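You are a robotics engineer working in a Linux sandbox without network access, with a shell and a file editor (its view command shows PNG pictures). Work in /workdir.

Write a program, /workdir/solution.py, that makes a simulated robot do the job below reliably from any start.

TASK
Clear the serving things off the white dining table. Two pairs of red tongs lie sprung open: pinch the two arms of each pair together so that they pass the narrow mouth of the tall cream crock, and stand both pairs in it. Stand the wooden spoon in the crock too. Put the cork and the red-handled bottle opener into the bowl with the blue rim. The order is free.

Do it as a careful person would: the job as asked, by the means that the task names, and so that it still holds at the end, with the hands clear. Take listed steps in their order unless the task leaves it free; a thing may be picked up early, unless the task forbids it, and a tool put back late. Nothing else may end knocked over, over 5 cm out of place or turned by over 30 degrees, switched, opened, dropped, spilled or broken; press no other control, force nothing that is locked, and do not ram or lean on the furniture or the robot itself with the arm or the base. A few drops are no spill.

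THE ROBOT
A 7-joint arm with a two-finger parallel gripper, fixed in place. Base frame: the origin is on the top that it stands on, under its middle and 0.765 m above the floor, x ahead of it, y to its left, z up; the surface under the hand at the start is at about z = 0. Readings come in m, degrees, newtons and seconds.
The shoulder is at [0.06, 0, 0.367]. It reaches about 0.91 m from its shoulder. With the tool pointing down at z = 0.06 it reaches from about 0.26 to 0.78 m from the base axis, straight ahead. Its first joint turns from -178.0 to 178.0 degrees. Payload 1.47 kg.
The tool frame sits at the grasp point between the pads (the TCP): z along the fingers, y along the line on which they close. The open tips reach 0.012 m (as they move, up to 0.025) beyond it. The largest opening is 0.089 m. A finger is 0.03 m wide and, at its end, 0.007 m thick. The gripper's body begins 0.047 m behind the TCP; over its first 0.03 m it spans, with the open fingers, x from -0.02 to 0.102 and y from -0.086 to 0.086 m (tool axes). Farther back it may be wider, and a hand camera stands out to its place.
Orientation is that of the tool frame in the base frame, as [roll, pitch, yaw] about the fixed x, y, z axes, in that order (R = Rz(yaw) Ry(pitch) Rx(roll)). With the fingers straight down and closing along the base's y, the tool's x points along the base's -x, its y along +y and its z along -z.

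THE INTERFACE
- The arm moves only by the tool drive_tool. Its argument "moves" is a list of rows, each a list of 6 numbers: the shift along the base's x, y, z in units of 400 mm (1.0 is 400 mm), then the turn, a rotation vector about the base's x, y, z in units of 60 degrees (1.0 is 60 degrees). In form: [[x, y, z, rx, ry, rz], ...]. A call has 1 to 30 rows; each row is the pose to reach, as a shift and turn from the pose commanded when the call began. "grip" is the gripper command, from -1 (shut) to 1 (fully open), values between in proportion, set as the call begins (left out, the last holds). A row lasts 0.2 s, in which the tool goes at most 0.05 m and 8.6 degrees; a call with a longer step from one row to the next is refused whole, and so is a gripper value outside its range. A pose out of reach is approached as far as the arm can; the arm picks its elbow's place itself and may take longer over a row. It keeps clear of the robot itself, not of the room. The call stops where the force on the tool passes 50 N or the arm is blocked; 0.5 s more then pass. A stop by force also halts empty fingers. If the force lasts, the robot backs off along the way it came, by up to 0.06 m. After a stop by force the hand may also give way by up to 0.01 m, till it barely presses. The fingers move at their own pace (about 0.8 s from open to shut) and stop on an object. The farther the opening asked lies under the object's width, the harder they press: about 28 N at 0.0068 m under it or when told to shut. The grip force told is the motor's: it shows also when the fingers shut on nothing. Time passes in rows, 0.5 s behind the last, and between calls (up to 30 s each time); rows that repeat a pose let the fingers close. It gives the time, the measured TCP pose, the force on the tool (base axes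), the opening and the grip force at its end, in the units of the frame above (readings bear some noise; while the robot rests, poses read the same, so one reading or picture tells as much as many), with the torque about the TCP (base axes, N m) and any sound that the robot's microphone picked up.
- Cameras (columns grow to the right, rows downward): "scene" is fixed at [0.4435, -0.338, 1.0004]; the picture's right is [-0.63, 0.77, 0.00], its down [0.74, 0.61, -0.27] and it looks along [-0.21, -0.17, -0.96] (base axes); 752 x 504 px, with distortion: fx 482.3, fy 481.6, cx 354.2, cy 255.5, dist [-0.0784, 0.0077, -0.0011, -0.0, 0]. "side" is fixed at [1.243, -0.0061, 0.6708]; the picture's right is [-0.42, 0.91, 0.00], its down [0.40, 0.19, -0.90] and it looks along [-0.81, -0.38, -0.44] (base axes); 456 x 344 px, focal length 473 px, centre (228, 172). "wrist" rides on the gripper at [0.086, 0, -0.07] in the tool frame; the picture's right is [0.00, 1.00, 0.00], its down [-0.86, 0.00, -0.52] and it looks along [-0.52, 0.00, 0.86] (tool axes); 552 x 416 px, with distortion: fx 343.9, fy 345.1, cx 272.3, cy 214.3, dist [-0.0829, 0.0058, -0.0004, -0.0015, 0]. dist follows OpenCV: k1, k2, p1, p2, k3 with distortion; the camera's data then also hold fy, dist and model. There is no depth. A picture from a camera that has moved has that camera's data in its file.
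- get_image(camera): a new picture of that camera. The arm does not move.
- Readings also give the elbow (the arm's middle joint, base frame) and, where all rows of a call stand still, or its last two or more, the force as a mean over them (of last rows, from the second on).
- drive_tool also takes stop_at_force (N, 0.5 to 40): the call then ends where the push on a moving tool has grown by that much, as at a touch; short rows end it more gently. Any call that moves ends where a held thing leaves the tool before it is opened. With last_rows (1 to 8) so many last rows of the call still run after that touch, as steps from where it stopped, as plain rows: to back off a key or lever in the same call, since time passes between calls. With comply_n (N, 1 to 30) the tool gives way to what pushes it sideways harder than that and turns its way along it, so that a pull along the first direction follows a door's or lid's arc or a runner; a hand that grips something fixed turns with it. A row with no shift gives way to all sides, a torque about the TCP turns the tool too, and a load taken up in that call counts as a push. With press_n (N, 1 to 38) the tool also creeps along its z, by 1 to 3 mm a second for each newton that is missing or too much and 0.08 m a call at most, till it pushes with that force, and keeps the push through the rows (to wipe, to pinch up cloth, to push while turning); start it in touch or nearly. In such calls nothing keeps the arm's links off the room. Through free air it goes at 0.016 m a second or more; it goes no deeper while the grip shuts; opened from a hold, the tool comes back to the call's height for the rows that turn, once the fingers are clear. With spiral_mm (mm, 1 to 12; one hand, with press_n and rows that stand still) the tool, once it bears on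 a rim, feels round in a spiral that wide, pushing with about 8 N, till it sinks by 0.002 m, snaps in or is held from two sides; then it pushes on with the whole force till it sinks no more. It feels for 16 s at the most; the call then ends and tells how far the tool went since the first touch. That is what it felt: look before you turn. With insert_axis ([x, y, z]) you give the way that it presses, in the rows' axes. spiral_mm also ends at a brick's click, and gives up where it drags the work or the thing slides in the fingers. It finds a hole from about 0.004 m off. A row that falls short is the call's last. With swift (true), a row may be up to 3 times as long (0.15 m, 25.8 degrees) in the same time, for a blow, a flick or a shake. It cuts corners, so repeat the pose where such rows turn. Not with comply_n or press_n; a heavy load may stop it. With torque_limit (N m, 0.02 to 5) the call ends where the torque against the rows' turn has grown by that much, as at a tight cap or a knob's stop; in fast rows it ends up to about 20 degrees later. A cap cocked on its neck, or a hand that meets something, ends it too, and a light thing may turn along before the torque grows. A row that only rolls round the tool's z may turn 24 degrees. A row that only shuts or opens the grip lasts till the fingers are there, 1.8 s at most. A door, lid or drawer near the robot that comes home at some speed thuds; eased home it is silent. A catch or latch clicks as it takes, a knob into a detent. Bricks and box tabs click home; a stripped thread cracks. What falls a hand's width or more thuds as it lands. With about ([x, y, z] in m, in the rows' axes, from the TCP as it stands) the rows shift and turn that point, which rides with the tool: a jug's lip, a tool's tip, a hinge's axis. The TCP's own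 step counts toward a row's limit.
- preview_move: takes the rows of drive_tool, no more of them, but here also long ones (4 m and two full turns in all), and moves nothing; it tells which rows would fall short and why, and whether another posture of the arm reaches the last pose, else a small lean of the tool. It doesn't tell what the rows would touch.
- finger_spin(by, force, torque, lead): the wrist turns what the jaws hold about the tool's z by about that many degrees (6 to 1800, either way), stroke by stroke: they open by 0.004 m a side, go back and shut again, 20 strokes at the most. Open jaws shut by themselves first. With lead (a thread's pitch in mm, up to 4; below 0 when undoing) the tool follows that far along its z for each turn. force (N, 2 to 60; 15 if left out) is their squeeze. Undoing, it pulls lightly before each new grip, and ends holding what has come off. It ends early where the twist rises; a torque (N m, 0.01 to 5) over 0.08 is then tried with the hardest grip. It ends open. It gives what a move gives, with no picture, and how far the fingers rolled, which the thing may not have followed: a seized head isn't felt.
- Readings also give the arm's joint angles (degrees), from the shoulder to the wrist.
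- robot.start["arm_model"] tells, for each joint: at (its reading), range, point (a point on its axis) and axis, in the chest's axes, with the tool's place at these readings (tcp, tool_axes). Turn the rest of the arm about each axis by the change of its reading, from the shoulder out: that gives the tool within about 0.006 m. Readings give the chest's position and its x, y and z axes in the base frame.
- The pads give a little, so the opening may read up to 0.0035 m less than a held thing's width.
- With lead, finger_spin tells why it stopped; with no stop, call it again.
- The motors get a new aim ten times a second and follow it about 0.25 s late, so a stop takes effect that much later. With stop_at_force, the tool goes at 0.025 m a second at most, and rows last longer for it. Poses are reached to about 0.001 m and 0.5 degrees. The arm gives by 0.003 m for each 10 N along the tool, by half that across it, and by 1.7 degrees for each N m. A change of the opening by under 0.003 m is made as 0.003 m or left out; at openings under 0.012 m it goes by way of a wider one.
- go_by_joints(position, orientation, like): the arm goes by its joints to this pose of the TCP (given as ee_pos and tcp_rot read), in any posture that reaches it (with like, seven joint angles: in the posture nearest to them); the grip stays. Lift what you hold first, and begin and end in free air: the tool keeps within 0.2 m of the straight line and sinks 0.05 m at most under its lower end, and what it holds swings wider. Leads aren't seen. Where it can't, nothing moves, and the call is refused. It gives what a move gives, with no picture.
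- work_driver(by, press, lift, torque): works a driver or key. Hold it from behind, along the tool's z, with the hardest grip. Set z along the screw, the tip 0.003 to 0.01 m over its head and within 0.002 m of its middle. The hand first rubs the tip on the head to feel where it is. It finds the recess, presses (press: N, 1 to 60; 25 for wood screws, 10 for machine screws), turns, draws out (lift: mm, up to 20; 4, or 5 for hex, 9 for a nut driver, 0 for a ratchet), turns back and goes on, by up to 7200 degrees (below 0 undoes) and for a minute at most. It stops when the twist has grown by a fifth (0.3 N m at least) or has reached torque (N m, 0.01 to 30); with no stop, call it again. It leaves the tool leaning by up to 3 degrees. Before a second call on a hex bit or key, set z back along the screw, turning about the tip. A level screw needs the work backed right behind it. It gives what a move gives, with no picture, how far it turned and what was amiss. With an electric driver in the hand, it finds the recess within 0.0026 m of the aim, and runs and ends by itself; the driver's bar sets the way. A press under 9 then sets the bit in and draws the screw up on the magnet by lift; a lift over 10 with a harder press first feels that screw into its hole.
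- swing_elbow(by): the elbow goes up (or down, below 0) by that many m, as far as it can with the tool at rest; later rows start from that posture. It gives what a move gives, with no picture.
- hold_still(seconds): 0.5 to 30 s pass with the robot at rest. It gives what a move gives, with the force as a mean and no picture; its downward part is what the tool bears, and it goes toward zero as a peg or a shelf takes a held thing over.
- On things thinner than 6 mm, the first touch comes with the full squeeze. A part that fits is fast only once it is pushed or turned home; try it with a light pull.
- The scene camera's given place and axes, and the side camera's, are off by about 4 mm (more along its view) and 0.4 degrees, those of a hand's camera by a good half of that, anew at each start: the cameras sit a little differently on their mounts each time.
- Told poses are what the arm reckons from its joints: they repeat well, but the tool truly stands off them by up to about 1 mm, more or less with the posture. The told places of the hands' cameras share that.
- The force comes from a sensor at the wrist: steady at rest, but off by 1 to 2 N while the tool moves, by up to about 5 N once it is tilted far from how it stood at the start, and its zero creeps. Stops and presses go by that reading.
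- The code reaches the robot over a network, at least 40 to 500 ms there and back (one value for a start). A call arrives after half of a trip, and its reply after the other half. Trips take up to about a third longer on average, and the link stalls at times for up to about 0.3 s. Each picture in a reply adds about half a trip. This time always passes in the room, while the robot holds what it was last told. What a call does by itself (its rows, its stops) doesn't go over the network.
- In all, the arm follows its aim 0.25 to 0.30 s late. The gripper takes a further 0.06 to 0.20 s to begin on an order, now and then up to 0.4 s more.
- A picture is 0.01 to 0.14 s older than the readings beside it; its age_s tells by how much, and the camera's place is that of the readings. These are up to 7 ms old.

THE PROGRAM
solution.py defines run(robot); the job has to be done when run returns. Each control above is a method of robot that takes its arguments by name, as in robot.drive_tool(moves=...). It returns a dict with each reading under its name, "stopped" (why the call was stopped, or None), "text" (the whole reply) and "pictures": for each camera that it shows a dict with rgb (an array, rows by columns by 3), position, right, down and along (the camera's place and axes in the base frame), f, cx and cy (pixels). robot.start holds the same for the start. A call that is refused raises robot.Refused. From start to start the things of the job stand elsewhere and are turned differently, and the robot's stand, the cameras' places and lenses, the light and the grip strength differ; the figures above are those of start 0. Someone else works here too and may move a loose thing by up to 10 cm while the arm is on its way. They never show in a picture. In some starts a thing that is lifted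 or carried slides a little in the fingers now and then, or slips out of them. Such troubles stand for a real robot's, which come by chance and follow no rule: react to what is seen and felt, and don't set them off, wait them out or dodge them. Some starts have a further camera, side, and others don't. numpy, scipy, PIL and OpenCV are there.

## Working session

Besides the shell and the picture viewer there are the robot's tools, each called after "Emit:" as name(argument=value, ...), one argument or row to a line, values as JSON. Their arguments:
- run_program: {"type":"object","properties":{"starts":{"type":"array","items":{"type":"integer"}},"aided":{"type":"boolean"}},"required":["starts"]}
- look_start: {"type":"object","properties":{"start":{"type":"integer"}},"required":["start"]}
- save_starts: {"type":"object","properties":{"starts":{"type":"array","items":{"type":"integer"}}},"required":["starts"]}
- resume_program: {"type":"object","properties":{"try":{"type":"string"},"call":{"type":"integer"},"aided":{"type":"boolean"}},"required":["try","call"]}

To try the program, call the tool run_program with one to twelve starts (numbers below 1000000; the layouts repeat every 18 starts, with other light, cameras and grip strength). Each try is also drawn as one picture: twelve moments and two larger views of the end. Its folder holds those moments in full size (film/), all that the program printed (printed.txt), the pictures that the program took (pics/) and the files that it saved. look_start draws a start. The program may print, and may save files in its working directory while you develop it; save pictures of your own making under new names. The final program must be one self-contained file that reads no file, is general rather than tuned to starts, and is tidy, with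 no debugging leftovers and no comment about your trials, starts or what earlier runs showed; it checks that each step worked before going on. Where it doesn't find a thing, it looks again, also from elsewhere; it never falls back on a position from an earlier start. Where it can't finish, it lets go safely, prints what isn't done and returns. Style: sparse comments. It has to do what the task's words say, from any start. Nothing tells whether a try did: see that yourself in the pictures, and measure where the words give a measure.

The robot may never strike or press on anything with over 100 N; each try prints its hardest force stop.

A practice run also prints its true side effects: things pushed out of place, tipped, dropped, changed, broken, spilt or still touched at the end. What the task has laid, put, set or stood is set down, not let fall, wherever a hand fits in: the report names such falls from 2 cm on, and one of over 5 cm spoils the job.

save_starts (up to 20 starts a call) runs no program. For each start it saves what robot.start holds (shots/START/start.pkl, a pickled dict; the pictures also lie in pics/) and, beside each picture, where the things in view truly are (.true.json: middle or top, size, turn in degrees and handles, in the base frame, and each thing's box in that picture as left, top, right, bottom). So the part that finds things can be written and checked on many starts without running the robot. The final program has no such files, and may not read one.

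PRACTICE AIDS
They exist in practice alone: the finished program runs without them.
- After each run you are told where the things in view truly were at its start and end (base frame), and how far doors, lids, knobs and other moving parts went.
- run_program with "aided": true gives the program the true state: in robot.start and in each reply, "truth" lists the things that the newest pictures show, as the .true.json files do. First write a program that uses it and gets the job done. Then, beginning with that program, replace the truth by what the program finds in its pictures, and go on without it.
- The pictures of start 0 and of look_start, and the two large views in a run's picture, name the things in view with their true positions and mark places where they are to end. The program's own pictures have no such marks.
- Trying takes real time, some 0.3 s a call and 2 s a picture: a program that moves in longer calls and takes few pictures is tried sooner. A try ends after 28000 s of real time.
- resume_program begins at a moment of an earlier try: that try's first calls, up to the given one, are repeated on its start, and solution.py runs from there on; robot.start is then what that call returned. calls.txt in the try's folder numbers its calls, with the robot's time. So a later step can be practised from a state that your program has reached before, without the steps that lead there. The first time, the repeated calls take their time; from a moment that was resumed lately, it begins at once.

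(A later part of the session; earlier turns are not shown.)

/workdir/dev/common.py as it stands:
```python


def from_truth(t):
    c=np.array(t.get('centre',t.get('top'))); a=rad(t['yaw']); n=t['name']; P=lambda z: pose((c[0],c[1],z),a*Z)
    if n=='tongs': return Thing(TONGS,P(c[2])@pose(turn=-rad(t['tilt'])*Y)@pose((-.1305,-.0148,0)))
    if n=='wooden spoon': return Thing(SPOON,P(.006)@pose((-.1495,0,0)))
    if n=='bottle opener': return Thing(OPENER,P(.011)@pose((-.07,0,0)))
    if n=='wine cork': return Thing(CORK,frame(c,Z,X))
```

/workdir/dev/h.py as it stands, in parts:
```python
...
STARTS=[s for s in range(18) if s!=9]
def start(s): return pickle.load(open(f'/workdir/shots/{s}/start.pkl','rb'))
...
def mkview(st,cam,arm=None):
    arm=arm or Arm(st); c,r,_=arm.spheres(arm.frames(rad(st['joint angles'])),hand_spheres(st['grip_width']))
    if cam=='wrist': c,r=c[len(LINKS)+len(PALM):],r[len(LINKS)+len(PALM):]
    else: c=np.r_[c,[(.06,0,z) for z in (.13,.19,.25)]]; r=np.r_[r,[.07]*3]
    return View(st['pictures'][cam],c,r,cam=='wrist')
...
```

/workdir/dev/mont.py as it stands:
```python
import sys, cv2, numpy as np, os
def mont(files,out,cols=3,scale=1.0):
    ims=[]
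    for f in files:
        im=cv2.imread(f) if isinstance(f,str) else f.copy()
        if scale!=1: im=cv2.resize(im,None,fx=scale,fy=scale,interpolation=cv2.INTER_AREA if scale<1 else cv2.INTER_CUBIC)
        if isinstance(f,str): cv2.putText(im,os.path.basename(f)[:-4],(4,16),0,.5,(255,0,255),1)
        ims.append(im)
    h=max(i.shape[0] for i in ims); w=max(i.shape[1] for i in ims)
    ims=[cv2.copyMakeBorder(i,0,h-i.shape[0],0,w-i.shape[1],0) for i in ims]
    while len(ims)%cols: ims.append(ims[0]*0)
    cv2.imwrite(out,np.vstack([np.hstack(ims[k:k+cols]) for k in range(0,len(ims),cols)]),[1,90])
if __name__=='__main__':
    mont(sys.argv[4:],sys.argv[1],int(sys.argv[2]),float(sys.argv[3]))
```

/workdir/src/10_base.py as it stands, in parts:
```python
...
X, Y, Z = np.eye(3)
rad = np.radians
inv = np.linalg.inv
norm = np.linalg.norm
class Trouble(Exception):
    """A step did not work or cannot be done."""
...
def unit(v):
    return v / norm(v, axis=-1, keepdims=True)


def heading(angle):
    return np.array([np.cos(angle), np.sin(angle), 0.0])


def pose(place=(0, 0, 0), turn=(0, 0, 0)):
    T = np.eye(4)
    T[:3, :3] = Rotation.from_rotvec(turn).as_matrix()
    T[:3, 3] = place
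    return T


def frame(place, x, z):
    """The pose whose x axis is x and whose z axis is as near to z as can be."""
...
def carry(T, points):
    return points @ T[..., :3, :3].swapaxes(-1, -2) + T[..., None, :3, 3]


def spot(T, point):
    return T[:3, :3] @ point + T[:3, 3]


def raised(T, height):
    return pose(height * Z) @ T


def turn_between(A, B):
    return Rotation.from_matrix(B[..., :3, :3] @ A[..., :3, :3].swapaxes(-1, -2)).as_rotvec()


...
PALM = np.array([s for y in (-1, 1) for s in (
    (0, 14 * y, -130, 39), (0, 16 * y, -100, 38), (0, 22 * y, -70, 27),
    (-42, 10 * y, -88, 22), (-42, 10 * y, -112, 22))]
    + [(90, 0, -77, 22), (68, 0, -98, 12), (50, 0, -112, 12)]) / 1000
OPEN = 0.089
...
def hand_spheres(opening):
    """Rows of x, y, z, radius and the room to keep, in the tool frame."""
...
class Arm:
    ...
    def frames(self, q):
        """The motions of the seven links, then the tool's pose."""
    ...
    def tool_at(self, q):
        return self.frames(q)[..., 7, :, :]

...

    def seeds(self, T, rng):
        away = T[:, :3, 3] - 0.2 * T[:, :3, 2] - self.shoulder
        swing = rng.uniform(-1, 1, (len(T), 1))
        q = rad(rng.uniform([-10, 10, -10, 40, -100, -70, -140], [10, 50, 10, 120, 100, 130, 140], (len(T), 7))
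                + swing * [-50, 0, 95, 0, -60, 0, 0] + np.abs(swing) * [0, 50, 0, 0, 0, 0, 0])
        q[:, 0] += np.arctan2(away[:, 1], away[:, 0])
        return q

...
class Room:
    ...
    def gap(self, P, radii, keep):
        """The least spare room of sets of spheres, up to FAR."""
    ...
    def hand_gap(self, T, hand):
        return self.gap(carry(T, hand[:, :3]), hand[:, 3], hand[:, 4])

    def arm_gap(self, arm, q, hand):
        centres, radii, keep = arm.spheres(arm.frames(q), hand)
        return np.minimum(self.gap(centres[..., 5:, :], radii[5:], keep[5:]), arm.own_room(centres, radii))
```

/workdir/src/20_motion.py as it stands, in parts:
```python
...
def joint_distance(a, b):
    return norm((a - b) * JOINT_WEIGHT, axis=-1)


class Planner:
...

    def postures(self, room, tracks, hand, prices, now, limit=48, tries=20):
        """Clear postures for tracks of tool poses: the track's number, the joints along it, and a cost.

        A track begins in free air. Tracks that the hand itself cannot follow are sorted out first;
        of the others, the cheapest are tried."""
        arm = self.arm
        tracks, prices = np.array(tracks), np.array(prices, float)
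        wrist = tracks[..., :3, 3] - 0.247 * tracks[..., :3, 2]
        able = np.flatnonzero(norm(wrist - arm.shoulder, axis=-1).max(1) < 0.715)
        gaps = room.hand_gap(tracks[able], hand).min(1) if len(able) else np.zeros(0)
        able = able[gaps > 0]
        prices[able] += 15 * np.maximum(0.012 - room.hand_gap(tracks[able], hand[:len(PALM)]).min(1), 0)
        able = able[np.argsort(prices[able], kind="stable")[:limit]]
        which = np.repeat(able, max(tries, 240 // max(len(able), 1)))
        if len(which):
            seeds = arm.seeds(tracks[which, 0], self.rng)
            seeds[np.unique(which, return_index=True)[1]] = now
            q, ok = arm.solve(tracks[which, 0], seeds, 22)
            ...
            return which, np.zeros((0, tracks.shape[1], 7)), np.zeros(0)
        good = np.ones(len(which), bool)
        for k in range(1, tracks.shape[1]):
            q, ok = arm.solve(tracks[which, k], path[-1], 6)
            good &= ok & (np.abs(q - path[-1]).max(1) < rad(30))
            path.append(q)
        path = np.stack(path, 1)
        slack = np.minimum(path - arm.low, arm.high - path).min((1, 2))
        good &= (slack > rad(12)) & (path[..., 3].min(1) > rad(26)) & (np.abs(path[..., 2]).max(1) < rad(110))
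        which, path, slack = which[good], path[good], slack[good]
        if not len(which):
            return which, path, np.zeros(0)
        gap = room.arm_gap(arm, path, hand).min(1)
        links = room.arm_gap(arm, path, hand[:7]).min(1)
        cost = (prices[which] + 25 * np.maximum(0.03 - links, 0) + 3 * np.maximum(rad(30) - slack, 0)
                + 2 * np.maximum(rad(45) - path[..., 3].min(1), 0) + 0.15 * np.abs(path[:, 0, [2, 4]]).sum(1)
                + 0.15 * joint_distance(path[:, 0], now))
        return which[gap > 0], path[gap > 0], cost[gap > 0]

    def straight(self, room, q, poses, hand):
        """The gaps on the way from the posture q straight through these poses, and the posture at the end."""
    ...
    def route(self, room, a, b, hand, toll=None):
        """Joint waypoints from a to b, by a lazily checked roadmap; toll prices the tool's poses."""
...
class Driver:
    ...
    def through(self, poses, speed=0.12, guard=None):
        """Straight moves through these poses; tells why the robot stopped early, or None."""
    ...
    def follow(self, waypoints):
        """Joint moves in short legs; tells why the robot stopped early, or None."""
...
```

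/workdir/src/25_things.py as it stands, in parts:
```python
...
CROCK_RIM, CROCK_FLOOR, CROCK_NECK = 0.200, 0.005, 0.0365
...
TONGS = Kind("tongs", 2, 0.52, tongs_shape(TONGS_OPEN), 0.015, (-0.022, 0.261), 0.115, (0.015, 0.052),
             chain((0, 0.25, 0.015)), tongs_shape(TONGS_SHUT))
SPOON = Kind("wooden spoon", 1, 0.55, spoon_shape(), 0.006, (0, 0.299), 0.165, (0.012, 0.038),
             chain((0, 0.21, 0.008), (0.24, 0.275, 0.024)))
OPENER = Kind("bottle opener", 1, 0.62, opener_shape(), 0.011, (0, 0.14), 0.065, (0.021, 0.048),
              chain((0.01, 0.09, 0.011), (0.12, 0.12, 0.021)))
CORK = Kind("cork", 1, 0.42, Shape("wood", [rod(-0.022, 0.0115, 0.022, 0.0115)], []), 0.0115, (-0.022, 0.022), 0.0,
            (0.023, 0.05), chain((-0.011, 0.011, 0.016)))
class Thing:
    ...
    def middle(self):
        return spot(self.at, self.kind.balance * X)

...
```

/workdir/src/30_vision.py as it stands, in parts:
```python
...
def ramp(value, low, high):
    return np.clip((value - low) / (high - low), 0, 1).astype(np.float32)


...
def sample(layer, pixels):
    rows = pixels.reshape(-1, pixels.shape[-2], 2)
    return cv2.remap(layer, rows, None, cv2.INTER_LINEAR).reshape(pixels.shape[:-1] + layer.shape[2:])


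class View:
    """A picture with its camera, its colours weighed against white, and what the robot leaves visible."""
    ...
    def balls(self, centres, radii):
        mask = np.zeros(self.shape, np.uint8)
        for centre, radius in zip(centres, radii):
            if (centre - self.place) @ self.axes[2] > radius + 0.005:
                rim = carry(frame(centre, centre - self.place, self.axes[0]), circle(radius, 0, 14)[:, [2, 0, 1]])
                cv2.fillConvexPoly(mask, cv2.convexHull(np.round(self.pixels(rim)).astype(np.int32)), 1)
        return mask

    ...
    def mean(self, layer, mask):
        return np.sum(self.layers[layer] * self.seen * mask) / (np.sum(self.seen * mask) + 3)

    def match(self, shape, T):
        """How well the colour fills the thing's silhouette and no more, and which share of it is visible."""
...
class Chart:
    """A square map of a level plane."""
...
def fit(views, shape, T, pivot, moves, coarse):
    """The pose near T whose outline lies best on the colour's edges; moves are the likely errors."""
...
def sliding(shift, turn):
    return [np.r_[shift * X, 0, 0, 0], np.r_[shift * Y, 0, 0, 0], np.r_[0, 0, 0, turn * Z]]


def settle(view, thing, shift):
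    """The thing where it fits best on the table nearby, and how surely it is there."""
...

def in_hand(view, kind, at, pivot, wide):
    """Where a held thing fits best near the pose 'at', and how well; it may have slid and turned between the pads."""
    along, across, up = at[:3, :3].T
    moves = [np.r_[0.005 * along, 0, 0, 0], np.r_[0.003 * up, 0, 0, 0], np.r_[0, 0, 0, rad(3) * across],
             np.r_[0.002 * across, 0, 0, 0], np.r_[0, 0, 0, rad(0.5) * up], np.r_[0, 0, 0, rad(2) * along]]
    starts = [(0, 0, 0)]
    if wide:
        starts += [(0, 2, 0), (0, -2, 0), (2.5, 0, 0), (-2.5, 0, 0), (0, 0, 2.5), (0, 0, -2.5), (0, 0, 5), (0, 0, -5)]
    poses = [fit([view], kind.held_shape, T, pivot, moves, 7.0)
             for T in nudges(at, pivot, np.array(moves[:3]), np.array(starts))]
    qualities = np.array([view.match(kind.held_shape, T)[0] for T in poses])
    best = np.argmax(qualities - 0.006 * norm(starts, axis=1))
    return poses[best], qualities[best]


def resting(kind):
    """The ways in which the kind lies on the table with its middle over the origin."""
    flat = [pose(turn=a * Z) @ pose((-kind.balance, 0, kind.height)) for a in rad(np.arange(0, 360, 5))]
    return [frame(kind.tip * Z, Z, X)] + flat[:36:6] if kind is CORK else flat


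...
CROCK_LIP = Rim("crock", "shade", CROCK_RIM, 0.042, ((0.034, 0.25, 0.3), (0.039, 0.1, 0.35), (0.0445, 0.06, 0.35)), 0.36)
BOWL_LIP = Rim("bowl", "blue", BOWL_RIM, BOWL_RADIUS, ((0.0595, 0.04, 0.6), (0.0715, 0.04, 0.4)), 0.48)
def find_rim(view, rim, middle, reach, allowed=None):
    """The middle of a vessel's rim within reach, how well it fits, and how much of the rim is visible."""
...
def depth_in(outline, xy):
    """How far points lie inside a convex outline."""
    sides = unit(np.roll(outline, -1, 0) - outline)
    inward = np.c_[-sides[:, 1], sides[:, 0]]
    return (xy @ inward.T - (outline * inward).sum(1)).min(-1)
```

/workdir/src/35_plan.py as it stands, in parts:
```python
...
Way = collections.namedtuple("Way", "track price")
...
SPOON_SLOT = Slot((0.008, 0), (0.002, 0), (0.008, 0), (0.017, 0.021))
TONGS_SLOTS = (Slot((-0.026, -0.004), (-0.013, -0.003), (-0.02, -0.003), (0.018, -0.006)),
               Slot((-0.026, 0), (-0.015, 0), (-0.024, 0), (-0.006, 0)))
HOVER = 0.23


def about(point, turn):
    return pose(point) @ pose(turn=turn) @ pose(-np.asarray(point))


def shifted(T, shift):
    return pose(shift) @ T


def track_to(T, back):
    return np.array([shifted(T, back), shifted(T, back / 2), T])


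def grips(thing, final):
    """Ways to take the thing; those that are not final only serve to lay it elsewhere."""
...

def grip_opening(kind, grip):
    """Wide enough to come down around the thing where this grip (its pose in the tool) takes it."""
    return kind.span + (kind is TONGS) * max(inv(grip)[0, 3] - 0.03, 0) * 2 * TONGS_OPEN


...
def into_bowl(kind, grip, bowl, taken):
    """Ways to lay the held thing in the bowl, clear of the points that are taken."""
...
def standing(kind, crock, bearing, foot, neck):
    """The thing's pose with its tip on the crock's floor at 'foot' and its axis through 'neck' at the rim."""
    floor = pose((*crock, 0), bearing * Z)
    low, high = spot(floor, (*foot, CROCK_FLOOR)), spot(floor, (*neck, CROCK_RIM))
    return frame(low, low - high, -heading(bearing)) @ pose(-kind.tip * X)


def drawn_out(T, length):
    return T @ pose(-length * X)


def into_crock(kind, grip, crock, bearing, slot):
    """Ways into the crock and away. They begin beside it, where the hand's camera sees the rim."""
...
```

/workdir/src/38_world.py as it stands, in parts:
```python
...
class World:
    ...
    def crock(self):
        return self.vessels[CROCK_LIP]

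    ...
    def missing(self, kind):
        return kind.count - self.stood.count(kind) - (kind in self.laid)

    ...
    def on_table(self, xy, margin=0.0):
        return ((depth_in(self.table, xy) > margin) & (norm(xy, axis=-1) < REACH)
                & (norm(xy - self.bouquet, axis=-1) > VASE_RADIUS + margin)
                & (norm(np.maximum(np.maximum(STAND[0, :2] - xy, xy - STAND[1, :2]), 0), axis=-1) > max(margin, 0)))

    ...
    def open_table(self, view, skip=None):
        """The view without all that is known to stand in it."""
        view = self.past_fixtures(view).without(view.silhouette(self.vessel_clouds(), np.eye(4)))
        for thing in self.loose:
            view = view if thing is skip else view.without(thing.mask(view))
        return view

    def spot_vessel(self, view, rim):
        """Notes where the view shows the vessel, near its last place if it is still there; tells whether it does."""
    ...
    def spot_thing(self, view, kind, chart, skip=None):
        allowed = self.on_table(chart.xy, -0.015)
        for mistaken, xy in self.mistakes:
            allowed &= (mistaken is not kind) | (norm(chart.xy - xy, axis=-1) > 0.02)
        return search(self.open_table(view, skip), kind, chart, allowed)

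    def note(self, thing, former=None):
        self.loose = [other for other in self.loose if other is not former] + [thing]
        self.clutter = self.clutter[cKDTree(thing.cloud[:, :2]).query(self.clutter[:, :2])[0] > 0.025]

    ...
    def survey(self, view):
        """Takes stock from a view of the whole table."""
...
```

```bash
cd /workdir; cat > src/40_job.py <<'E'


# ---------------------------------------------------------------- the job

ORDER = (CORK, OPENER, SPOON, TONGS)
PARKED = rad([0, -35, 0, 125, 0, 90, 0])
COLUMN = np.array([(0.06, 0, z) for z in (0.13, 0.19, 0.25)])
CLEAR_HEIGHT = 0.56
PATIENCE = 9
Held = collections.namedtuple("Held", "kind grip")


class NoWay(Trouble):
    """The arm has no clear way to do a step."""


def carried(kind, grip):
    return np.c_[carry(grip, kind.spheres[:, :3]), kind.spheres[:, 3:]]


def gripping(opening):
    """The hand's spheres for work close to the table."""
    hand = hand_spheres(opening)
    hand[len(PALM):, 3] -= 0.0015
    return hand


class Job:
    def __init__(self, robot):
        self.robot = robot
        self.arm = Arm(robot.start)
        self.planner = Planner(self.arm)
        self.driver = Driver(robot, self.arm)
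        eye = robot.start["pictures"]["wrist"]
        self.mount = inv(self.driver.tool) @ frame(eye["position"], eye["right"], eye["along"])
        self.scene_shift = np.zeros(3)
        self.world = self.held = self.bearing = None

    # ------------------------------------------------------------ moving

    def hand(self):
        hand = hand_spheres(self.driver.opening)
        return np.r_[hand, carried(*self.held)] if self.held else hand

    def holding(self):
        return self.held is not None and self.driver.opening > 0.55 * self.held.kind.held_width

    def checked(self, stopped):
        if self.held and not self.holding():
            raise Trouble("it slipped out of the fingers")
        if stopped:
            raise Trouble(f"the arm was stopped ({stopped})")

    def move(self, poses, speed=0.12, guard=None):
        self.checked(self.driver.through(poses, speed, guard))

    def feel(self, poses, speed, force):
        """Moves until something is touched; tells whether it was."""
        touched = self.driver.through(poses, speed, force) is not None
        self.checked(None)
        return touched

    def choose(self, room, ways, hand, accept=None):
        """The best way that the arm can follow, and the posture to begin it in."""
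        which, paths, costs = self.planner.postures(room, *zip(*ways), hand, self.driver.joints)
        refused = set()
        for k in np.argsort(costs):
            if which[k] not in refused and len(refused) < 10:
                if accept is None or accept(ways[which[k]].track):
                    return ways[which[k]].track, paths[k, 0]
                refused.add(which[k])
        raise NoWay("the arm cannot get there")

    def can(self, step, *arguments):
        try:
            step(*arguments)
        except NoWay:
            return False
        return True

    def go(self, q):
        room, hand, now = self.world.room(), self.hand(), self.driver.joints
        target = self.arm.tool_at(q)
        gaps, end = self.planner.straight(room, now, [target], hand)
        if joint_distance(end, q) < 0.2 and gaps.min() > min(gaps[0], gaps[-1], 0.02) - 0.003:
            return self.move([target], 0.16)

        def toll(tools):
            xy = carry(tools @ self.held.grip, self.held.kind.balance * X[None])[:, 0, :2]
            return 4 * ramp(-depth_in(self.world.table, xy), -0.12, 0).mean()

        self.checked(self.driver.follow(self.planner.route(room, now, q, hand, toll if self.held else None)))

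    def withdraw(self):
        """Backs the hand out into free air."""
        room, tool = self.world.room(), self.driver.tool
        if room.hand_gap(tool, self.hand()) < 0.025:
            goals = [shifted(tool, 0.09 * unit(up * Z - back * tool[:3, 2])) for up, back in ((1, 0), (1, 1), (0, 1))]
            gaps = [self.planner.straight(room, self.driver.joints, [T], self.hand())[0] for T in goals]
            self.driver.through([goals[np.argmax([g.mean() + g.min() for g in gaps])]], 0.025, 10)

    # ------------------------------------------------------------ looking

    def hiders(self, q):
        centres, radii, _ = self.arm.spheres(self.arm.frames(q), hand_spheres(self.driver.opening))
        return np.r_[COLUMN, centres], np.r_[[0.07] * len(COLUMN), radii]

    def scene_view(self):
        picture = dict(self.robot.get_image(camera="scene")["pictures"]["scene"])
        picture["position"] = picture["position"] + self.scene_shift
        self.scene = View(picture, *self.hiders(self.driver.joints), False)
        return self.scene

    def wrist_view(self):
        fingers = hand_spheres(self.driver.opening)[len(PALM):]
        picture = self.robot.get_image(camera="wrist")["pictures"]["wrist"]
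        return View(picture, carry(self.driver.tool, fingers[:, :3]), fingers[:, 3], True)

    def table_points(self):
        xy = self.world.chart.xy[::10, ::10].reshape(-1, 2)
        xy = xy[self.world.on_table(xy)]
        return np.c_[xy, np.zeros(len(xy))]

    def park(self):
        """Folds the arm away where it hides least of the table."""
        now = self.driver.joints
        pixels = self.scene.pixels(self.table_points())
        postures = np.array([PARKED + (a, 0, 0, 0, 0, 0, now[6]) for a in rad(np.arange(-160, 161, 10))])
        postures = postures[self.world.room().arm_gap(self.arm, postures, self.hand()) > 0.02]
        self.go(min(postures, key=lambda q: sample(self.scene.balls(*self.hiders(q)).astype("f"), pixels).mean()
                    + 0.03 * abs(q[0] - now[0])))

    def peer_at(self, point, distances):
        """A picture of this place from the hand's camera."""
        room, ways = self.world.room(), []
        for a, pitch, distance in itertools.product(rad(np.arange(0, 360, 30)), rad([88, 75, 60]), distances):
            along = np.cos(pitch) * heading(a) - np.sin(pitch) * Z
            if room.gap(point - np.linspace(0.1, distance, 12)[:, None] * along, 0.02 * np.ones(12), 0) > 0:
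                eye = frame(point - distance * along, np.cross(along, Z), along)
                ways.append(Way([eye @ inv(self.mount)], 1 - np.sin(pitch) + distance))
        if not ways:
            raise NoWay("the place is hidden")
        self.go(self.choose(room, ways, self.hand() + (0, 0, 0, 0, 0.03))[1])
        self.driver.grip(OPEN)
        return self.wrist_view()

    def sweep(self, found):
        """Looks the table over with the hand's camera, first where the scene camera sees least."""
        points = self.table_points()
        worth = 1.2 - sample(self.world.open_table(self.scene).seen, self.scene.pixels(points))
        near = norm(points[:, None] - points, axis=-1) < 0.16
        for _ in range(7):
            best = np.argmax(near @ worth)
            worth[near[best]] = 0
            try:
                if found(self.peer_at(points[best], (0.42, 0.52))):
                    return True
            except NoWay:
                continue
        return False

    def take_stock(self):
        self.park()
        for rim in self.world.survey(self.scene_view()):
            known = self.world.vessels.get(rim)
            if known is not None and self.world.spot_vessel(self.peer_at(np.r_[known, rim.height], (0.3, 0.4)), rim):
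                continue
            self.world.vessels.pop(rim, None)
            self.sweep(lambda view: self.world.spot_vessel(view, rim))

    def align_cameras(self):
        """Shifts the scene camera so that it agrees with the hand's camera about the vessels."""
        shifts = []
        for rim, before in list(self.world.vessels.items()):
            if self.world.spot_vessel(self.peer_at(np.r_[before, rim.height], (0.26, 0.32, 0.4)), rim):
                shifts.append(self.world.vessels[rim] - before)
        shifts = [shift for shift in shifts if norm(shift) < 0.025]
        if shifts:
            self.scene_shift[:2] = np.mean(shifts, 0)

    def find_vessel(self, view, rim):
        """Finds the vessel anew; tells how far it is from where it was."""
        before = self.world.vessels[rim]
        if not (self.world.spot_vessel(view, rim) or self.world.spot_vessel(self.scene_view(), rim)):
            raise Trouble(f"the {rim.name} is not where it was")
        return norm(self.world.vessels[rim] - before)

    def find_grip(self, view, wide):
        """Finds how the held thing sits in the fingers now."""
        kind, grip = self.held
        if kind is not CORK:
            tool = self.driver.tool
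            at, quality = in_hand(view, kind, tool @ grip, spot(tool, 0.01 * Z), wide)
            if quality > 0.35:
                self.held = Held(kind, inv(tool) @ at)
            elif not wide:
                self.find_grip(view, True)
            else:
                raise Trouble("it has turned too far in the fingers")

    # ------------------------------------------------------------ taking

    def plan_grip(self, thing, final):
        kind = thing.kind
        room = self.world.room(thing)

        def accept(track):
            grip = inv(track[-1]) @ thing.at
            if room.hand_gap(track, gripping(grip_opening(kind, grip))).min() < 0:
                return False
            return not final or self.can(self.plan_bowl if kind in (CORK, OPENER) else self.plan_crock, kind, grip)

        return self.choose(room, grips(thing, final), gripping(kind.span), accept)

    def refind(self, view, thing):
        world = self.world
        seen, quality = settle(world.open_table(view, thing), thing, 0.008)
        if thing.kind is CORK or quality < thing.kind.sure:
            seen = world.spot_thing(view, thing.kind, Chart(thing.middle[:2], 0.3, 0.002), thing)
        if seen is None:
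            world.mistakes.append((thing.kind, thing.middle[:2]))
            raise Trouble("it is not where it was seen")
        world.note(seen, thing)
        return seen

    def take(self, thing, final):
        kind, track = thing.kind, None
        for _ in range(6):
            if track is None:
                track, q = self.plan_grip(thing, final)
                opening = grip_opening(kind, inv(track[-1]) @ thing.at)
                self.go(q)
                self.driver.grip(opening)
            above = self.wrist_view()
            before, thing = thing, self.refind(above, thing)
            track = followed(track, before, thing)
            if track is None or self.planner.straight(self.world.room(thing), self.driver.joints, track,
                                                      gripping(opening))[0].min() < -0.002:
                track = None
                continue
            self.move(track[:-1], 0.05)
            self.move(track[-1:], 0.025, 6)
            at = between_pads(above, self.world.open_table(self.wrist_view(), thing), thing, spot(track[-1], 0.01 * Z))
            if at is not None:
                return self.lift(thing, at, track[0])
            self.move(track[:1], 0.06)
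        raise Trouble("it does not stay where it was seen")

    def lift(self, thing, at, above):
        kind = thing.kind
        self.driver.grip(0)
        if not 0.6 < self.driver.opening / kind.held_width < 1.3:
            self.driver.grip(kind.span)
            raise Trouble("the fingers did not close on it")
        self.held = Held(kind, inv(self.driver.tool) @ at)
        self.world.loose.remove(thing)
        self.move([above], 0.06)
        self.find_grip(self.wrist_view(), True)

    # ------------------------------------------------------------ setting down

    def release(self, opening):
        self.driver.grip(opening)
        self.held = None

    def set_down(self, track):
        """Lowers the held thing along the track's end until it rests."""
        if not self.feel([raised(track[-1], 0.015)], 0.025, 3.5):
            self.feel([raised(track[-1], -0.012)], 0.008, 2.5)
        return self.driver.tool[2, 3] - track[-1][2, 3]

    def plan_bowl(self, kind, grip):
        world = self.world
        if BOWL_LIP not in world.vessels:
            raise NoWay("the bowl was not found")
        room = world.room(contents=False)
        taken = np.concatenate([np.zeros((0, 3)), *world.laid.values()])
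        return self.choose(room, into_bowl(kind, grip, world.bowl, taken), gripping(kind.held_width + 0.014),
                           lambda track: room.hand_gap(track[0], carried(kind, grip)) > 0)

    def lay_in_bowl(self):
        kind = self.held.kind
        for _ in range(5):
            track, q = self.plan_bowl(*self.held)
            self.go(q)
            planned = track[-1] @ self.held.grip
            view = self.wrist_view()
            self.find_grip(view, True)
            before = self.world.bowl
            moved = self.find_vessel(view, BOWL_LIP)
            track = track_to(shifted(planned, np.r_[self.world.bowl - before, 0]) @ inv(self.held.grip), 0.09 * Z)
            gaps, _ = self.planner.straight(self.world.room(contents=False), self.driver.joints, track,
                                            gripping(kind.held_width + 0.014))
            if moved > 0.02 or gaps.min() < -0.004:
                continue
            self.move(track[:1], 0.06)
            short = self.set_down(track)
            xy, score, visible = find_rim(self.wrist_view(), BOWL_LIP, self.world.bowl, 0.02)
            if short < 0.03 and (visible < 0.2 or score > 0.3 and norm(xy - self.world.bowl) < 0.015):
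                break
            self.move(track[:1], 0.06)
        else:
            raise Trouble("it could not be lowered into the bowl")
        self.release(self.driver.opening + 0.014)
        self.move(track[:1], 0.05)

    def slot(self, kind):
        return SPOON_SLOT if kind is SPOON else TONGS_SLOTS[self.world.stood.count(TONGS)]

    def plan_crock(self, kind, grip):
        world = self.world
        if CROCK_LIP not in world.vessels:
            raise NoWay("the crock was not found")
        room = world.room(contents=False)
        outward = np.arctan2(*(world.crock - self.arm.shoulder[:2])[::-1])
        bearings = [(outward + rad(a), abs(a + 15) / 40) for a in range(-60, 61, 15)]
        if world.stood:
            bearings = [(self.bearing + rad(a), abs(a) / 5) for a in (0, -12, 12, -25, 25)]
        ways = [Way(way.track, way.price + price) for bearing, price in bearings
                for way in into_crock(kind, grip, world.crock, bearing, self.slot(kind))]
        return self.choose(room, ways, hand_spheres(0.036),
                           lambda track: room.hand_gap(track[:3], carried(kind, grip)).min() > 0)

    def stand_in_crock(self):
        kind, world = self.held.kind, self.world
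        slot = self.slot(kind)
        for dodge in DODGES:
            track, q = self.plan_crock(*self.held)
            bearing = np.arctan2(*(track[3] - track[2])[1::-1, 3])
            self.go(q)
            view = self.wrist_view()
            self.find_grip(view, True)
            if self.find_vessel(view, CROCK_LIP) > 0.025:
                continue
            if self.insert(standing(kind, world.crock, bearing, np.add(slot.foot, dodge), slot.neck), bearing):
                break
        else:
            raise Trouble("it could not be lowered into the crock")
        leant = standing(kind, world.crock, bearing, slot.lean_foot, slot.lean_neck)
        self.feel([raised(leant, self.tip()[2] - CROCK_FLOOR + 0.003) @ inv(self.held.grip)], 0.025, 6)
        self.release(self.driver.opening + 0.018)
        self.bearing = self.bearing if world.stood else bearing
        world.stood.append(kind)
        self.move([self.driver.tool @ pose(-0.1 * Z)], 0.05)

    def tip(self):
        return spot(self.driver.tool @ self.held.grip, self.held.kind.tip * X)

    def insert(self, entry, bearing):
        """Lowers the held thing to the crock's floor; where that fails, it is drawn out again."""
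        def tool(length):
            return drawn_out(entry, length) @ inv(self.held.grip)

        behind = -0.07 * heading(bearing)
        self.move([shifted(tool(HOVER), behind)], 0.1)
        if not self.feel([tool(HOVER)], 0.025, 4):
            self.find_grip(self.wrist_view(), False)
            if not self.feel([tool(HOVER), tool(0.018)], 0.025, 4.5):
                self.feel([tool(-0.015)], 0.008, 3)
            if self.tip()[2] < CROCK_FLOOR + 0.025:
                if find_rim(self.wrist_view(), CROCK_LIP, self.world.crock, 0.012)[1] > 0.17:
                    return True
        self.move([tool(HOVER)], 0.05)
        self.move([shifted(tool(HOVER), behind)], 0.06)
        return False

    def lay_on_table(self):
        """Lays the held thing on a free place, turned so that it can be taken well."""
        kind, grip = self.held
        world, room = self.world, self.world.room()
        opening = grip_opening(kind, grip)
        points = self.table_points()
        points = points[world.on_table(points[:, :2], 0.07) & (np.abs(norm(points, axis=1) - 0.55) < 0.2)][::2]
        ways = []
        for point, turn in itertools.product(points, rad(np.arange(-180, 180, 20))):
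            at = pose(point, (np.arctan2(point[1], point[0]) + turn) * Z) @ resting(kind)[-1 if kind is CORK else 0]
            spheres = carry(at, kind.spheres[:, :3])
            if world.on_table(spheres[:, :2], 0.035).all():
                spare = min(room.tree.query(spheres)[0].min(), room.distance(spheres).min(), 0.12)
                price = abs(turn) / 2 + 3 * abs(norm(point) - 0.55) - 12 * spare
                price += 0.5 * norm(turn_between(self.driver.tool @ grip, at)) / np.pi
                ways += [Way(track_to(raised(at, drop) @ inv(grip), 0.08 * Z), price + 30 * drop)
                         for drop in (0.002, 0.012) if spare > 0.045]
        if not ways:
            raise NoWay("the table has no free place")

        def retakable(track):
            return self.can(self.plan_grip, Thing(kind, track[-1] @ grip), True)

        try:
            track, q = self.choose(room, ways, gripping(opening), retakable)
        except NoWay:
            track, q = self.choose(room, ways, gripping(opening))
        self.go(q)
        self.set_down(track)
        self.release(opening)
        self.move(track[:1], 0.05)

    # ------------------------------------------------------------ the whole

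    def candidates(self, kind):
        world = self.world

        def spotted(view):
            thing = world.spot_thing(view, kind, world.chart)
            if thing:
                world.note(thing)
            return thing is not None

        if not any(thing.kind is kind for thing in world.loose):
            world.mistakes = [mistake for mistake in world.mistakes if mistake[0] is not kind]
            if not self.sweep(spotted):
                raise NoWay("it was not found")
        return [thing for thing in world.loose if thing.kind is kind]

    def clear_away(self, kind, turn):
        things = self.candidates(kind)
        things = things[turn % len(things):] + things[:turn % len(things)]
        for final, thing in itertools.product((True, False), things):
            if self.can(self.plan_grip, thing, final):
                self.take(thing, final)
                if not final:
                    return self.lay_on_table()
                return self.lay_in_bowl() if kind in (CORK, OPENER) else self.stand_in_crock()
        raise NoWay("the hand cannot get at it")

    def recover(self):
        """Ends with an empty hand in free air."""
        if not self.holding():
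            self.held = None
        self.withdraw()
        if self.held:
            try:
                self.lay_on_table()
            except Trouble:
                if self.holding():
                    self.driver.through([raised(self.driver.tool, -0.6)], 0.025, 3)
                self.release(self.driver.opening + 0.02)
                self.withdraw()

    def run(self):
        self.move([raised(self.driver.tool, CLEAR_HEIGHT - self.driver.tool[2, 3])])
        self.world = World(self.scene_view())
        self.take_stock()
        self.align_cameras()
        setbacks = collections.Counter()
        for _ in range(40):
            kind = None
            try:
                self.take_stock()
                due = [kind for kind in ORDER if self.world.missing(kind) and setbacks[kind] < PATIENCE]
                if not due:
                    return
                kind = min(due, key=lambda kind: setbacks[kind] // 4)
                self.clear_away(kind, setbacks[kind])
            except (Trouble, self.robot.Refused) as trouble:
                print(f"{kind.name if kind else 'looking round'}: {trouble}")
                setbacks[kind] += 4 if isinstance(trouble, NoWay) else 1
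                self.recover()


def run(robot):
    job = Job(robot)
    try:
        job.run()
    except (Trouble, robot.Refused) as trouble:
        print(f"Stopped: {trouble}")
    left = [kind.name for kind in ORDER for _ in range(job.world.missing(kind) if job.world else kind.count)]
    print("Not done: " + ", ".join(left) if left else "All done.")
E
python3 - <<'E'
p='/workdir/src/35_plan.py'; s=open(p).read()
s=s.replace("HOVER = 0.23\n","DODGES = ((0, 0), (0, 0), (0, -0.012), (0, 0.012), (-0.008, 0), (0.012, -0.012))\nHOVER = 0.23\n")
s=s.replace('''def grip_opening(''','''def followed(track, before, now):
    """The track moved along with its thing, or None if the thing lies much otherwise than before."""
    a, b = before.at[:3, 0], now.at[:3, 0]
    if a @ b < np.cos(rad(8)) or norm(now.middle - before.middle) > 0.025:
        return None
    return shifted(about(before.middle, np.cross(a, b)[2] * Z), (now.middle - before.middle) * (1, 1, 0)) @ track


def grip_opening(''')
open(p,'w').write(s)
p='/workdir/src/30_vision.py'; s=open(p).read()
s=s.replace('''def in_hand(''','''def between_pads(above, close, thing, pivot):
    """The thing's pose from the views before and after the hand came down, or None if it has gone."""
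    shape = thing.kind.shape
    along, across, up = thing.at[:3, :3].T
    moves = sliding(0.003, rad(1)) + [np.r_[0.003 * Z, 0, 0, 0], np.r_[0, 0, 0, rad(1) * across]]
    at = fit([above, close], shape, thing.at, pivot, moves, 10.0)
    alone = fit([close], shape, at, pivot, sliding(0.004, rad(1.5)), 10.0)
    quality, visible = close.match(shape, alone)
    moved = norm((carry(alone, inv(at)[:3, :3] @ pivot[None].T.ravel()[None] + inv(at)[:3, 3])[0] - pivot))
    return alone if quality > 0.4 and visible > 0.25 and moved < 0.006 else None


def in_hand(''')
s=s.replace("moved = norm((carry(alone, inv(at)[:3, :3] @ pivot[None].T.ravel()[None] + inv(at)[:3, 3])[0] - pivot))","moved = norm(spot(alone @ inv(at), pivot) - pivot)").replace("    along, across, up = thing.at[:3, :3].T\n    moves = sliding(0.003, rad(1)) + [np.r_[0.003 * Z, 0, 0, 0], np.r_[0, 0, 0, rad(1) * across]]","    moves = sliding(0.003, rad(1)) + [np.r_[0.003 * Z, 0, 0, 0], np.r_[0, 0, 0, rad(1) * thing.at[:3, 1]]]")
open(p,'w').write(s)
E
cat >> dev/h.py <<'E'
class FakeRobot:
    class Refused(Exception): pass
    def __init__(s,st): s.start=st
def fakejob(s):
    st=start(s); j=Job(FakeRobot(st)); v=mkview(st,'scene'); j.scene=v; j.world=w=World(v); th,cr,bo,bq=world(s)
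    w.survey(v); w.loose=th; w.vessels={CROCK_LIP:cr,BOWL_LIP:bo}; w.bouquet=bq
    j.driver.reading=dict(st); setq(j,PARKED); return j
def setq(j,q):
    T=j.arm.tool_at(q); j.driver.reading.update({'joint angles':np.degrees(q),'ee_pos':T[:3,3],'tcp_rot':Rotation.from_matrix(T[:3,:3]).as_euler('xyz',degrees=True)})
E
cat > /tmp/f.py <<'E'
exec(open('/workdir/dev/h.py').read())
for s in STARTS:
    j=fakejob(s); w=j.world; print(s,end=' ')
    for k in (CORK,OPENER,SPOON,TONGS,TONGS):
        t0=time.time(); ok=False
        for final,t in itertools.product((True,False),[t for t in w.loose if t.kind is k]):
            try: tr,q=j.plan_grip(t,final)
            except NoWay: continue
            g=inv(tr[-1])@t.at; gi=inv(g); ok=True; w.loose.remove(t)
            print(f'| {k.name[:3]}{"" if final else " RESTAGE"} p{np.degrees(np.arctan2(-gi[2,2],gi[0,2])):.0f} down{np.degrees(np.arcsin(-tr[-1][2,2])):.0f} gap{w.room().arm_gap(j.arm,j.planner.straight(w.room(),q,tr,gripping(.05))[1],hand_spheres(.05)[:10])*1e3:.0f}',end=' ')
            if final and k in(CORK,OPENER):
                tr,q=j.plan_bowl(k,g); at=tr[-1]@g; w.laid[k]=carry(at,k.cloud)[::6]; print(f'b{np.degrees(np.arcsin(-tr[-1][2,2])):.0f} s{np.degrees(np.arcsin(at[2,0])):.0f}',end=' ')
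            elif final:
                tr,q=j.plan_crock(k,g); b=np.arctan2(*(tr[3]-tr[2])[1::-1,3]); j.bearing=j.bearing if w.stood else b; w.stood.append(k); print(f'c{np.degrees(b-np.arctan2(w.crock[1],w.crock[0]-.06)):.0f}',end=' ')
            print(f'{time.time()-t0:.0f}s',end=' '); break
        if not ok: print('|',k.name,'NONE',end=' ')
    print(flush=True)
E
python3 /tmp/f.py
```

```text
0 Traceback (most recent call last):
  File "/tmp/f.py", line 7, in <module>
    try: tr,q=j.plan_grip(t,final)
              ~~~~~~~~~~~^^^^^^^^^
  File "/workdir/src/40_job.py", line 213, in plan_grip
    return self.choose(room, grips(thing, final), gripping(kind.span), accept)
           ~~~~~~~~~~~^^^^^^^^^^^^^^^^^^^^^^^^^^^^^^^^^^^^^^^^^^^^^^^^^^^^^^^^
  File "/workdir/src/40_job.py", line 65, in choose
    which, paths, costs = self.planner.postures(room, *zip(*ways), hand, self.driver.joints)
                          ~~~~~~~~~~~~~~~~~~~~~^^^^^^^^^^^^^^^^^^^^^^^^^^^^^^^^^^^^^^^^^^^^^
  File "/workdir/src/20_motion.py", line 26, in postures
    gaps = room.hand_gap(tracks[able], hand).min(1) if len(able) else np.zeros(0)
           ~~~~~~~~~~~~~^^^^^^^^^^^^^^^^^^^^
  File "/workdir/src/10_base.py", line 227, in hand_gap
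    return self.gap(carry(T, hand[:, :3]), hand[:, 3], hand[:, 4])
                             ~~~~^^^^^^^
TypeError: tuple indices must be integers or slices, not tuple
```

```bash
cd /workdir; python3 - <<'E'
p='/workdir/src/20_motion.py'; s=open(p).read()
s=s.replace("def postures(self, room, tracks, hand, prices, now,","def postures(self, room, tracks, prices, hand, now,")
s=s.replace('''        gaps = room.hand_gap(tracks[able], hand).min(1) if len(able) else np.zeros(0)
        able = able[gaps > 0]
        prices[able] += 15 * np.maximum(0.012 - room.hand_gap(tracks[able], hand[:len(PALM)]).min(1), 0)
''','''        able = able[room.hand_gap(tracks[able, -1], hand) > 0]
        able = able[room.hand_gap(tracks[able], hand).min(1) > 0]
        prices[able] += 15 * np.maximum(0.012 - room.hand_gap(tracks[able], hand[:len(PALM)]).min(1), 0)
''')
open(p,'w').write(s)
E
python3 /tmp/f.py
```

```text
0 | cor RESTAGE p180 down60 gap25 7s | bottle opener NONE | woo p64 down64 gap50 c-15 1s | ton p66 down64 gap50 c-15 1s | ton p64 down64 gap50 c-15 1s 
1 | cor p-176 down75 gap43 b62 s77 3s | bot p75 down75 gap11 b56 s-24 3s | woo p64 down64 gap50 c-15 1s | ton p66 down64 gap50 c-15 0s | ton p64 down64 gap50 c-15 0s 
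2 | cork NONE | bottle opener NONE | woo RESTAGE p75 down75 gap21 1s | ton p66 down64 gap50 c-15 1s | ton p64 down64 gap50 c-15 0s 
3 | cor p-165 down75 gap39 b62 s77 5s | bot p75 down75 gap19 b56 s-24 4s | woo p64 down64 gap44 c-15 1s | ton p66 down64 gap50 c-15 1s | ton p64 down64 gap50 c-15 0s 
4 | cor p-172 down75 gap50 b62 s77 4s | bot p75 down75 gap11 b56 s-24 3s | woo p64 down64 gap50 c-15 1s | ton p66 down64 gap50 c-15 0s | ton p64 down64 gap50 c-15 0s 
5 | cor p180 down60 gap26 b62 s32 4s | bot p75 down75 gap29 b56 s-24 3s | woo p64 down64 gap50 c-15 1s | ton p66 down64 gap50 c-15 0s | ton p64 down64 gap50 c-15 0s 
6 | cork NONE | bot p75 down75 gap11 b56 s-24 3s | woo p64 down64 gap50 c-15 1s | ton p64 down64 gap50 c-15 0s | ton RESTAGE p105 down75 gap33 0s 
7 | cor p-167 down75 gap45 b50 s65 4s | bot p75 down75 gap11 b56 s-24 3s | woo p64 down64 gap50 c-15 1s | ton p66 down64 gap50 c-15 0s | ton p64 down64 gap50 c-15 0s 
8 | cor RESTAGE p-176 down75 gap44 9s | bottle opener NONE | woo p64 down64 gap5 c-15 1s | ton p66 down64 gap50 c-15 0s | ton p64 down64 gap50 c-15 0s 
10 | cor p-172 down75 gap50 b62 s77 4s | bot p75 down75 gap29 b56 s-24 3s | woo p64 down64 gap50 c-15 1s | ton p66 down64 gap50 c-15 0s | ton p64 down64 gap50 c-15 0s 
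11 | cor p167 down75 gap37 b62 s77 3s | bot p75 down75 gap11 b56 s-24 3s | woo p64 down64 gap50 c-15 1s | ton p66 down64 gap50 c-15 0s | ton p64 down64 gap50 c-15 0s 
12 | cor p153 down60 gap17 b62 s32 4s | bot p75 down75 gap11 b56 s-24 3s | woo p64 down64 gap50 c-15 1s | ton p66 down64 gap50 c-15 0s | ton p64 down64 gap50 c-15 0s 
13 | cor p164 down60 gap32 b62 s32 4s | bot p75 down75 gap11 b56 s-24 3s | woo p64 down64 gap50 c-15 1s | ton p66 down64 gap50 c-15 0s | ton p64 down64 gap50 c-15 0s 
14 | cor p-176 down75 gap50 b62 s77 4s | bot p75 down75 gap29 b56 s-24 3s | woo p64 down64 gap50 c-15 1s | ton p66 down64 gap50 c-15 0s | ton p64 down64 gap50 c-15 0s 
15 | cor p176 down75 gap32 b62 s77 4s | bot p75 down75 gap29 b56 s-24 3s | woo p64 down64 gap13 c-30 1s | ton p66 down64 gap50 c-30 0s | ton RESTAGE p120 down60 gap50 0s 
16 | cor p172 down75 gap42 b62 s77 3s | bot p75 down75 gap11 b56 s-24 3s | woo p64 down64 gap50 c-15 1s | ton p66 down64 gap50 c-15 0s | ton p64 down64 gap50 c-15 0s 
17 | cor p-172 down75 gap36 b50 s65 4s | bot p75 down75 gap11 b56 s-24 3s | woo p64 down64 gap50 c-15 1s | ton p66 down64 gap50 c-15 0s | ton p64 down64 gap50 c-15 0s 
```

```bash
cd /workdir; python3 - <<'E'
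p='/workdir/src/20_motion.py'; s=open(p).read()
s=s.replace('''        wrist = tracks[..., :3, 3] - 0.247 * tracks[..., :3, 2]
        able = np.flatnonzero(norm(wrist - arm.shoulder, axis=-1).max(1) < 0.715)
''','''        stretch = arm.stretch(tracks).max(1)
        prices += 20 * np.maximum(stretch - 0.94, 0)
        able = np.flatnonzero(stretch < 0.992)
''').replace("+ 2 * np.maximum(rad(45) - path[..., 3].min(1), 0) + 0.15","+ 0.15")
s=s.replace("(path[..., 3].min(1) > rad(26))","(path[..., 3].min(1) > rad(35))")
open(p,'w').write(s)
p='/workdir/src/10_base.py'; s=open(p).read()
s=s.replace('''    def seeds(self''','''    def stretch(self, T):
        """The share of the arm's length that these tool poses need at least."""
        wrist = T[..., :3, 3] - 0.247 * T[..., :3, 2] - self.shoulder
        axial = (wrist * T[..., :3, 2]).sum(-1)
        return np.hypot(axial, norm(np.cross(wrist, T[..., :3, 2]), axis=-1) - 0.076) / 0.649

    def seeds(self''')
open(p,'w').write(s)
E
python3 /tmp/f.py
```

```text
0 | cor RESTAGE p-167 down48 gap22 5s | bottle opener NONE | woo p64 down64 gap50 c-15 1s | ton p66 down64 gap50 c-15 1s | ton p64 down64 gap50 c-15 1s 
1 | cor p-176 down75 gap43 b50 s65 4s | bot p75 down75 gap11 b56 s-24 3s | woo p64 down64 gap50 c-15 1s | ton p66 down64 gap50 c-15 0s | ton p64 down64 gap50 c-15 0s 
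2 | cork NONE | bottle opener NONE | woo RESTAGE p75 down75 gap21 1s | ton p66 down64 gap50 c-15 1s | ton p64 down64 gap50 c-15 0s 
3 | cor p-165 down75 gap39 b62 s77 5s | bot p75 down75 gap19 b56 s-24 4s | woo p64 down64 gap44 c-15 1s | ton p66 down64 gap50 c-15 1s | ton p64 down64 gap50 c-15 0s 
4 | cor p-172 down75 gap50 b50 s65 4s | bot p75 down75 gap11 b56 s-24 3s | woo p64 down64 gap50 c-15 1s | ton p66 down64 gap50 c-15 0s | ton p64 down64 gap50 c-15 0s 
5 | cor p180 down60 gap26 b62 s32 4s | bot p75 down75 gap29 b56 s-24 3s | woo p64 down64 gap50 c-15 1s | ton p66 down64 gap50 c-15 0s | ton p64 down64 gap50 c-15 0s 
6 | cork NONE | bot p75 down75 gap11 b56 s-24 3s | woo p64 down64 gap50 c-15 1s | ton p64 down64 gap50 c-15 0s | ton RESTAGE p105 down75 gap33 0s 
7 | cor p-167 down75 gap45 b50 s65 3s | bot p75 down75 gap11 b56 s-24 3s | woo p64 down64 gap50 c-15 1s | ton p66 down64 gap50 c-15 0s | ton p64 down64 gap50 c-15 0s 
8 | cor RESTAGE p-176 down75 gap44 6s | bottle opener NONE | woo p64 down64 gap5 c-15 1s | ton p66 down64 gap50 c-15 0s | ton p64 down64 gap50 c-15 0s 
10 | cor p-172 down75 gap50 b62 s77 4s | bot p75 down75 gap29 b56 s-24 3s | woo p64 down64 gap50 c-15 1s | ton p66 down64 gap50 c-15 0s | ton p64 down64 gap50 c-15 0s 
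11 | cor p167 down75 gap37 b50 s65 4s | bot p75 down75 gap11 b56 s-24 3s | woo p64 down64 gap50 c-15 1s | ton p66 down64 gap50 c-15 0s | ton p64 down64 gap50 c-15 0s 
12 | cor p158 down60 gap21 b62 s32 4s | bot p75 down75 gap11 b56 s-24 3s | woo p64 down64 gap50 c-15 1s | ton p66 down64 gap50 c-15 0s | ton p64 down64 gap50 c-15 0s 
13 | cor p164 down60 gap32 b62 s32 4s | bot p75 down75 gap11 b56 s-24 3s | woo p64 down64 gap50 c-15 1s | ton p66 down64 gap50 c-15 0s | ton p64 down64 gap50 c-15 0s 
14 | cor p-176 down75 gap50 b62 s77 4s | bot p75 down75 gap29 b56 s-24 3s | woo p64 down64 gap50 c-15 1s | ton p66 down64 gap50 c-15 0s | ton p64 down64 gap50 c-15 0s 
15 | cor p176 down75 gap32 b62 s77 4s | bot p75 down75 gap29 b56 s-24 3s | woo p64 down64 gap13 c-30 1s | ton p66 down64 gap50 c-30 0s | ton RESTAGE p120 down60 gap50 0s 
16 | cor p172 down75 gap42 b50 s65 3s | bot p75 down75 gap11 b56 s-24 3s | woo p64 down64 gap50 c-15 1s | ton p66 down64 gap50 c-15 0s | ton p64 down64 gap50 c-15 0s 
17 | cor p-172 down75 gap31 b50 s65 4s | bot p75 down75 gap11 b56 s-24 3s | woo p64 down64 gap50 c-15 1s | ton p66 down64 gap50 c-15 0s | ton p64 down64 gap50 c-15 0s 
```

```bash
cd /workdir; cat > /tmp/g.py <<'E'
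exec(open('/workdir/dev/h.py').read())
for s in (0,8,2,6):
    j=fakejob(s); w=j.world; arm=j.arm; print(s,w.bowl,w.crock,w.bouquet,[ (t.kind.name[:3],t.middle[:2].round(2)) for t in w.loose])
    for k in (CORK,OPENER):
        t=[t for t in w.loose if t.kind is k][0]; ways=grips(t,True); tr=np.array([x.track for x in ways]); room=w.room(t)
        st=arm.stretch(tr).max(1); g=room.hand_gap(tr,gripping(k.span)).min(1); print(' ',k.name,len(tr),(st<.992).sum(),(g>0).sum(),((st<.992)&(g>0)).sum(),st[g>0].min() if (g>0).any() else None)
        try: track,q=j.plan_grip(t,False)
        except NoWay: print('   none'); continue
        grip=inv(track[-1])@t.at
        ways=into_bowl(k,grip,w.bowl,[]); tr=np.array([x.track for x in ways]); room=w.room(contents=False)
        st=arm.stretch(tr).max(1); g=room.hand_gap(tr,gripping(k.held_width+.014)).min(1); print('   bowl',len(tr),(st<.992).sum(),(g>0).sum(),((st<.992)&(g>0)).sum(),st[g>0].min())
        for i in np.argsort(st)[[0,5,10,20,40,80]]: print('     ',st[i].round(3),g[i].round(4),np.degrees(np.arcsin(-tr[i,-1,2,2])).round(),tr[i,-1,2,0].round(2),tr[i,-1,:3,3])
        wh,p,c=j.planner.postures(room,*zip(*ways),gripping(k.held_width+.014),j.driver.joints); print('   ',len(wh))
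E
python3 /tmp/g.py
```

```text
0 [ 0.219 -0.813] [ 0.466 -0.667] [ 0.028 -0.367] [('cor', array([ 0.55, -0.62])), ('bot', array([ 0.07, -0.6 ])), ('woo', array([ 0.21, -0.63])), ('ton', array([ 0.45, -0.36])), ('ton', array([ 0.27, -0.37]))]
  cork 480 84 90 18 0.9146687554607363
   bowl 1440 76 1032 13 0.9683621163191657
      0.952 -0.0025 40.0 0.77 [ 0.2167 -0.8043  0.0571]
      0.957 -0.0206 40.0 -0.77 [ 0.2149 -0.7977  0.0309]
      0.961 -0.0081 40.0 0.77 [ 0.2145 -0.8052  0.0501]
      0.97 -0.0081 40.0 0.77 [ 0.2213 -0.8043  0.0501]
      0.979 -0.0037 40.0 -0.77 [ 0.2206 -0.8189  0.0472]
      0.994 0.0041 50.0 -0.64 [ 0.219  -0.8205  0.0506]
    0
  bottle opener 560 408 498 384 0.6507194724080914
   none
8 [ 0.219 -0.813] [ 0.414 -0.59 ] [ 0.028 -0.367] [('cor', array([ 0.49, -0.48])), ('bot', array([ 0.07, -0.6 ])), ('woo', array([ 0.21, -0.63])), ('ton', array([ 0.45, -0.36])), ('ton', array([ 0.29, -0.38]))]
  cork 480 338 276 204 0.7146614367987804
   bowl 1440 74 1055 14 0.9639121144833566
      0.95 -0.0064 40.0 0.77 [ 0.2159 -0.8015  0.0537]
      0.955 -0.0119 40.0 0.77 [ 0.219  -0.8011  0.0467]
      0.959 -0.0119 40.0 0.77 [ 0.213  -0.8027  0.0467]
      0.968 -0.0009 50.0 -0.64 [ 0.219 -0.803  0.053]
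      0.979 -0.0064 40.0 0.77 [ 0.2106 -0.8046  0.0537]
      0.995 -0.0087 40.0 0.77 [ 0.2164 -0.8227  0.0477]
    0
  bottle opener 560 408 498 384 0.6507129527451135
   none
2 [ 0.219 -0.813] [ 0.402 -0.581] [ 0.028 -0.367] [('cor', array([ 0.46, -0.72])), ('bot', array([ 0.07, -0.6 ])), ('woo', array([ 0.21, -0.63])), ('ton', array([ 0.45, -0.36])), ('ton', array([ 0.32, -0.32]))]
  cork 480 36 336 0 1.0184270190720677
   none
  bottle opener 560 408 498 384 0.6507999597294778
   none
6 [ 0.184 -0.778] [ 0.354 -0.636] [-0.007 -0.332] [('cor', array([ 0.44, -0.71])), ('bot', array([ 0.03, -0.57])), ('woo', array([ 0.17, -0.59])), ('ton', array([ 0.46, -0.51])), ('ton', array([ 0.28, -0.28]))]
  cork 480 56 182 0 1.1025147813866603
   none
  bottle opener 560 460 498 430 0.608786171209069
   bowl 1344 363 616 136 0.8461750536440014
      0.846 0.0047 42.0 -0.24 [ 0.1317 -0.7497  0.1005]
      0.853 0.0047 42.0 -0.24 [ 0.2151 -0.7274  0.1005]
      0.855 -0.0101 38.0 0.59 [ 0.1669 -0.7463  0.0624]
      0.858 -0.0063 28.0 0.54 [ 0.1887 -0.7423  0.0554]
      0.866 -0.0078 46.0 0.62 [ 0.1778 -0.7426  0.0599]
      0.874 -0.0157 38.0 0.73 [ 0.1925 -0.7509  0.0531]
    45
```

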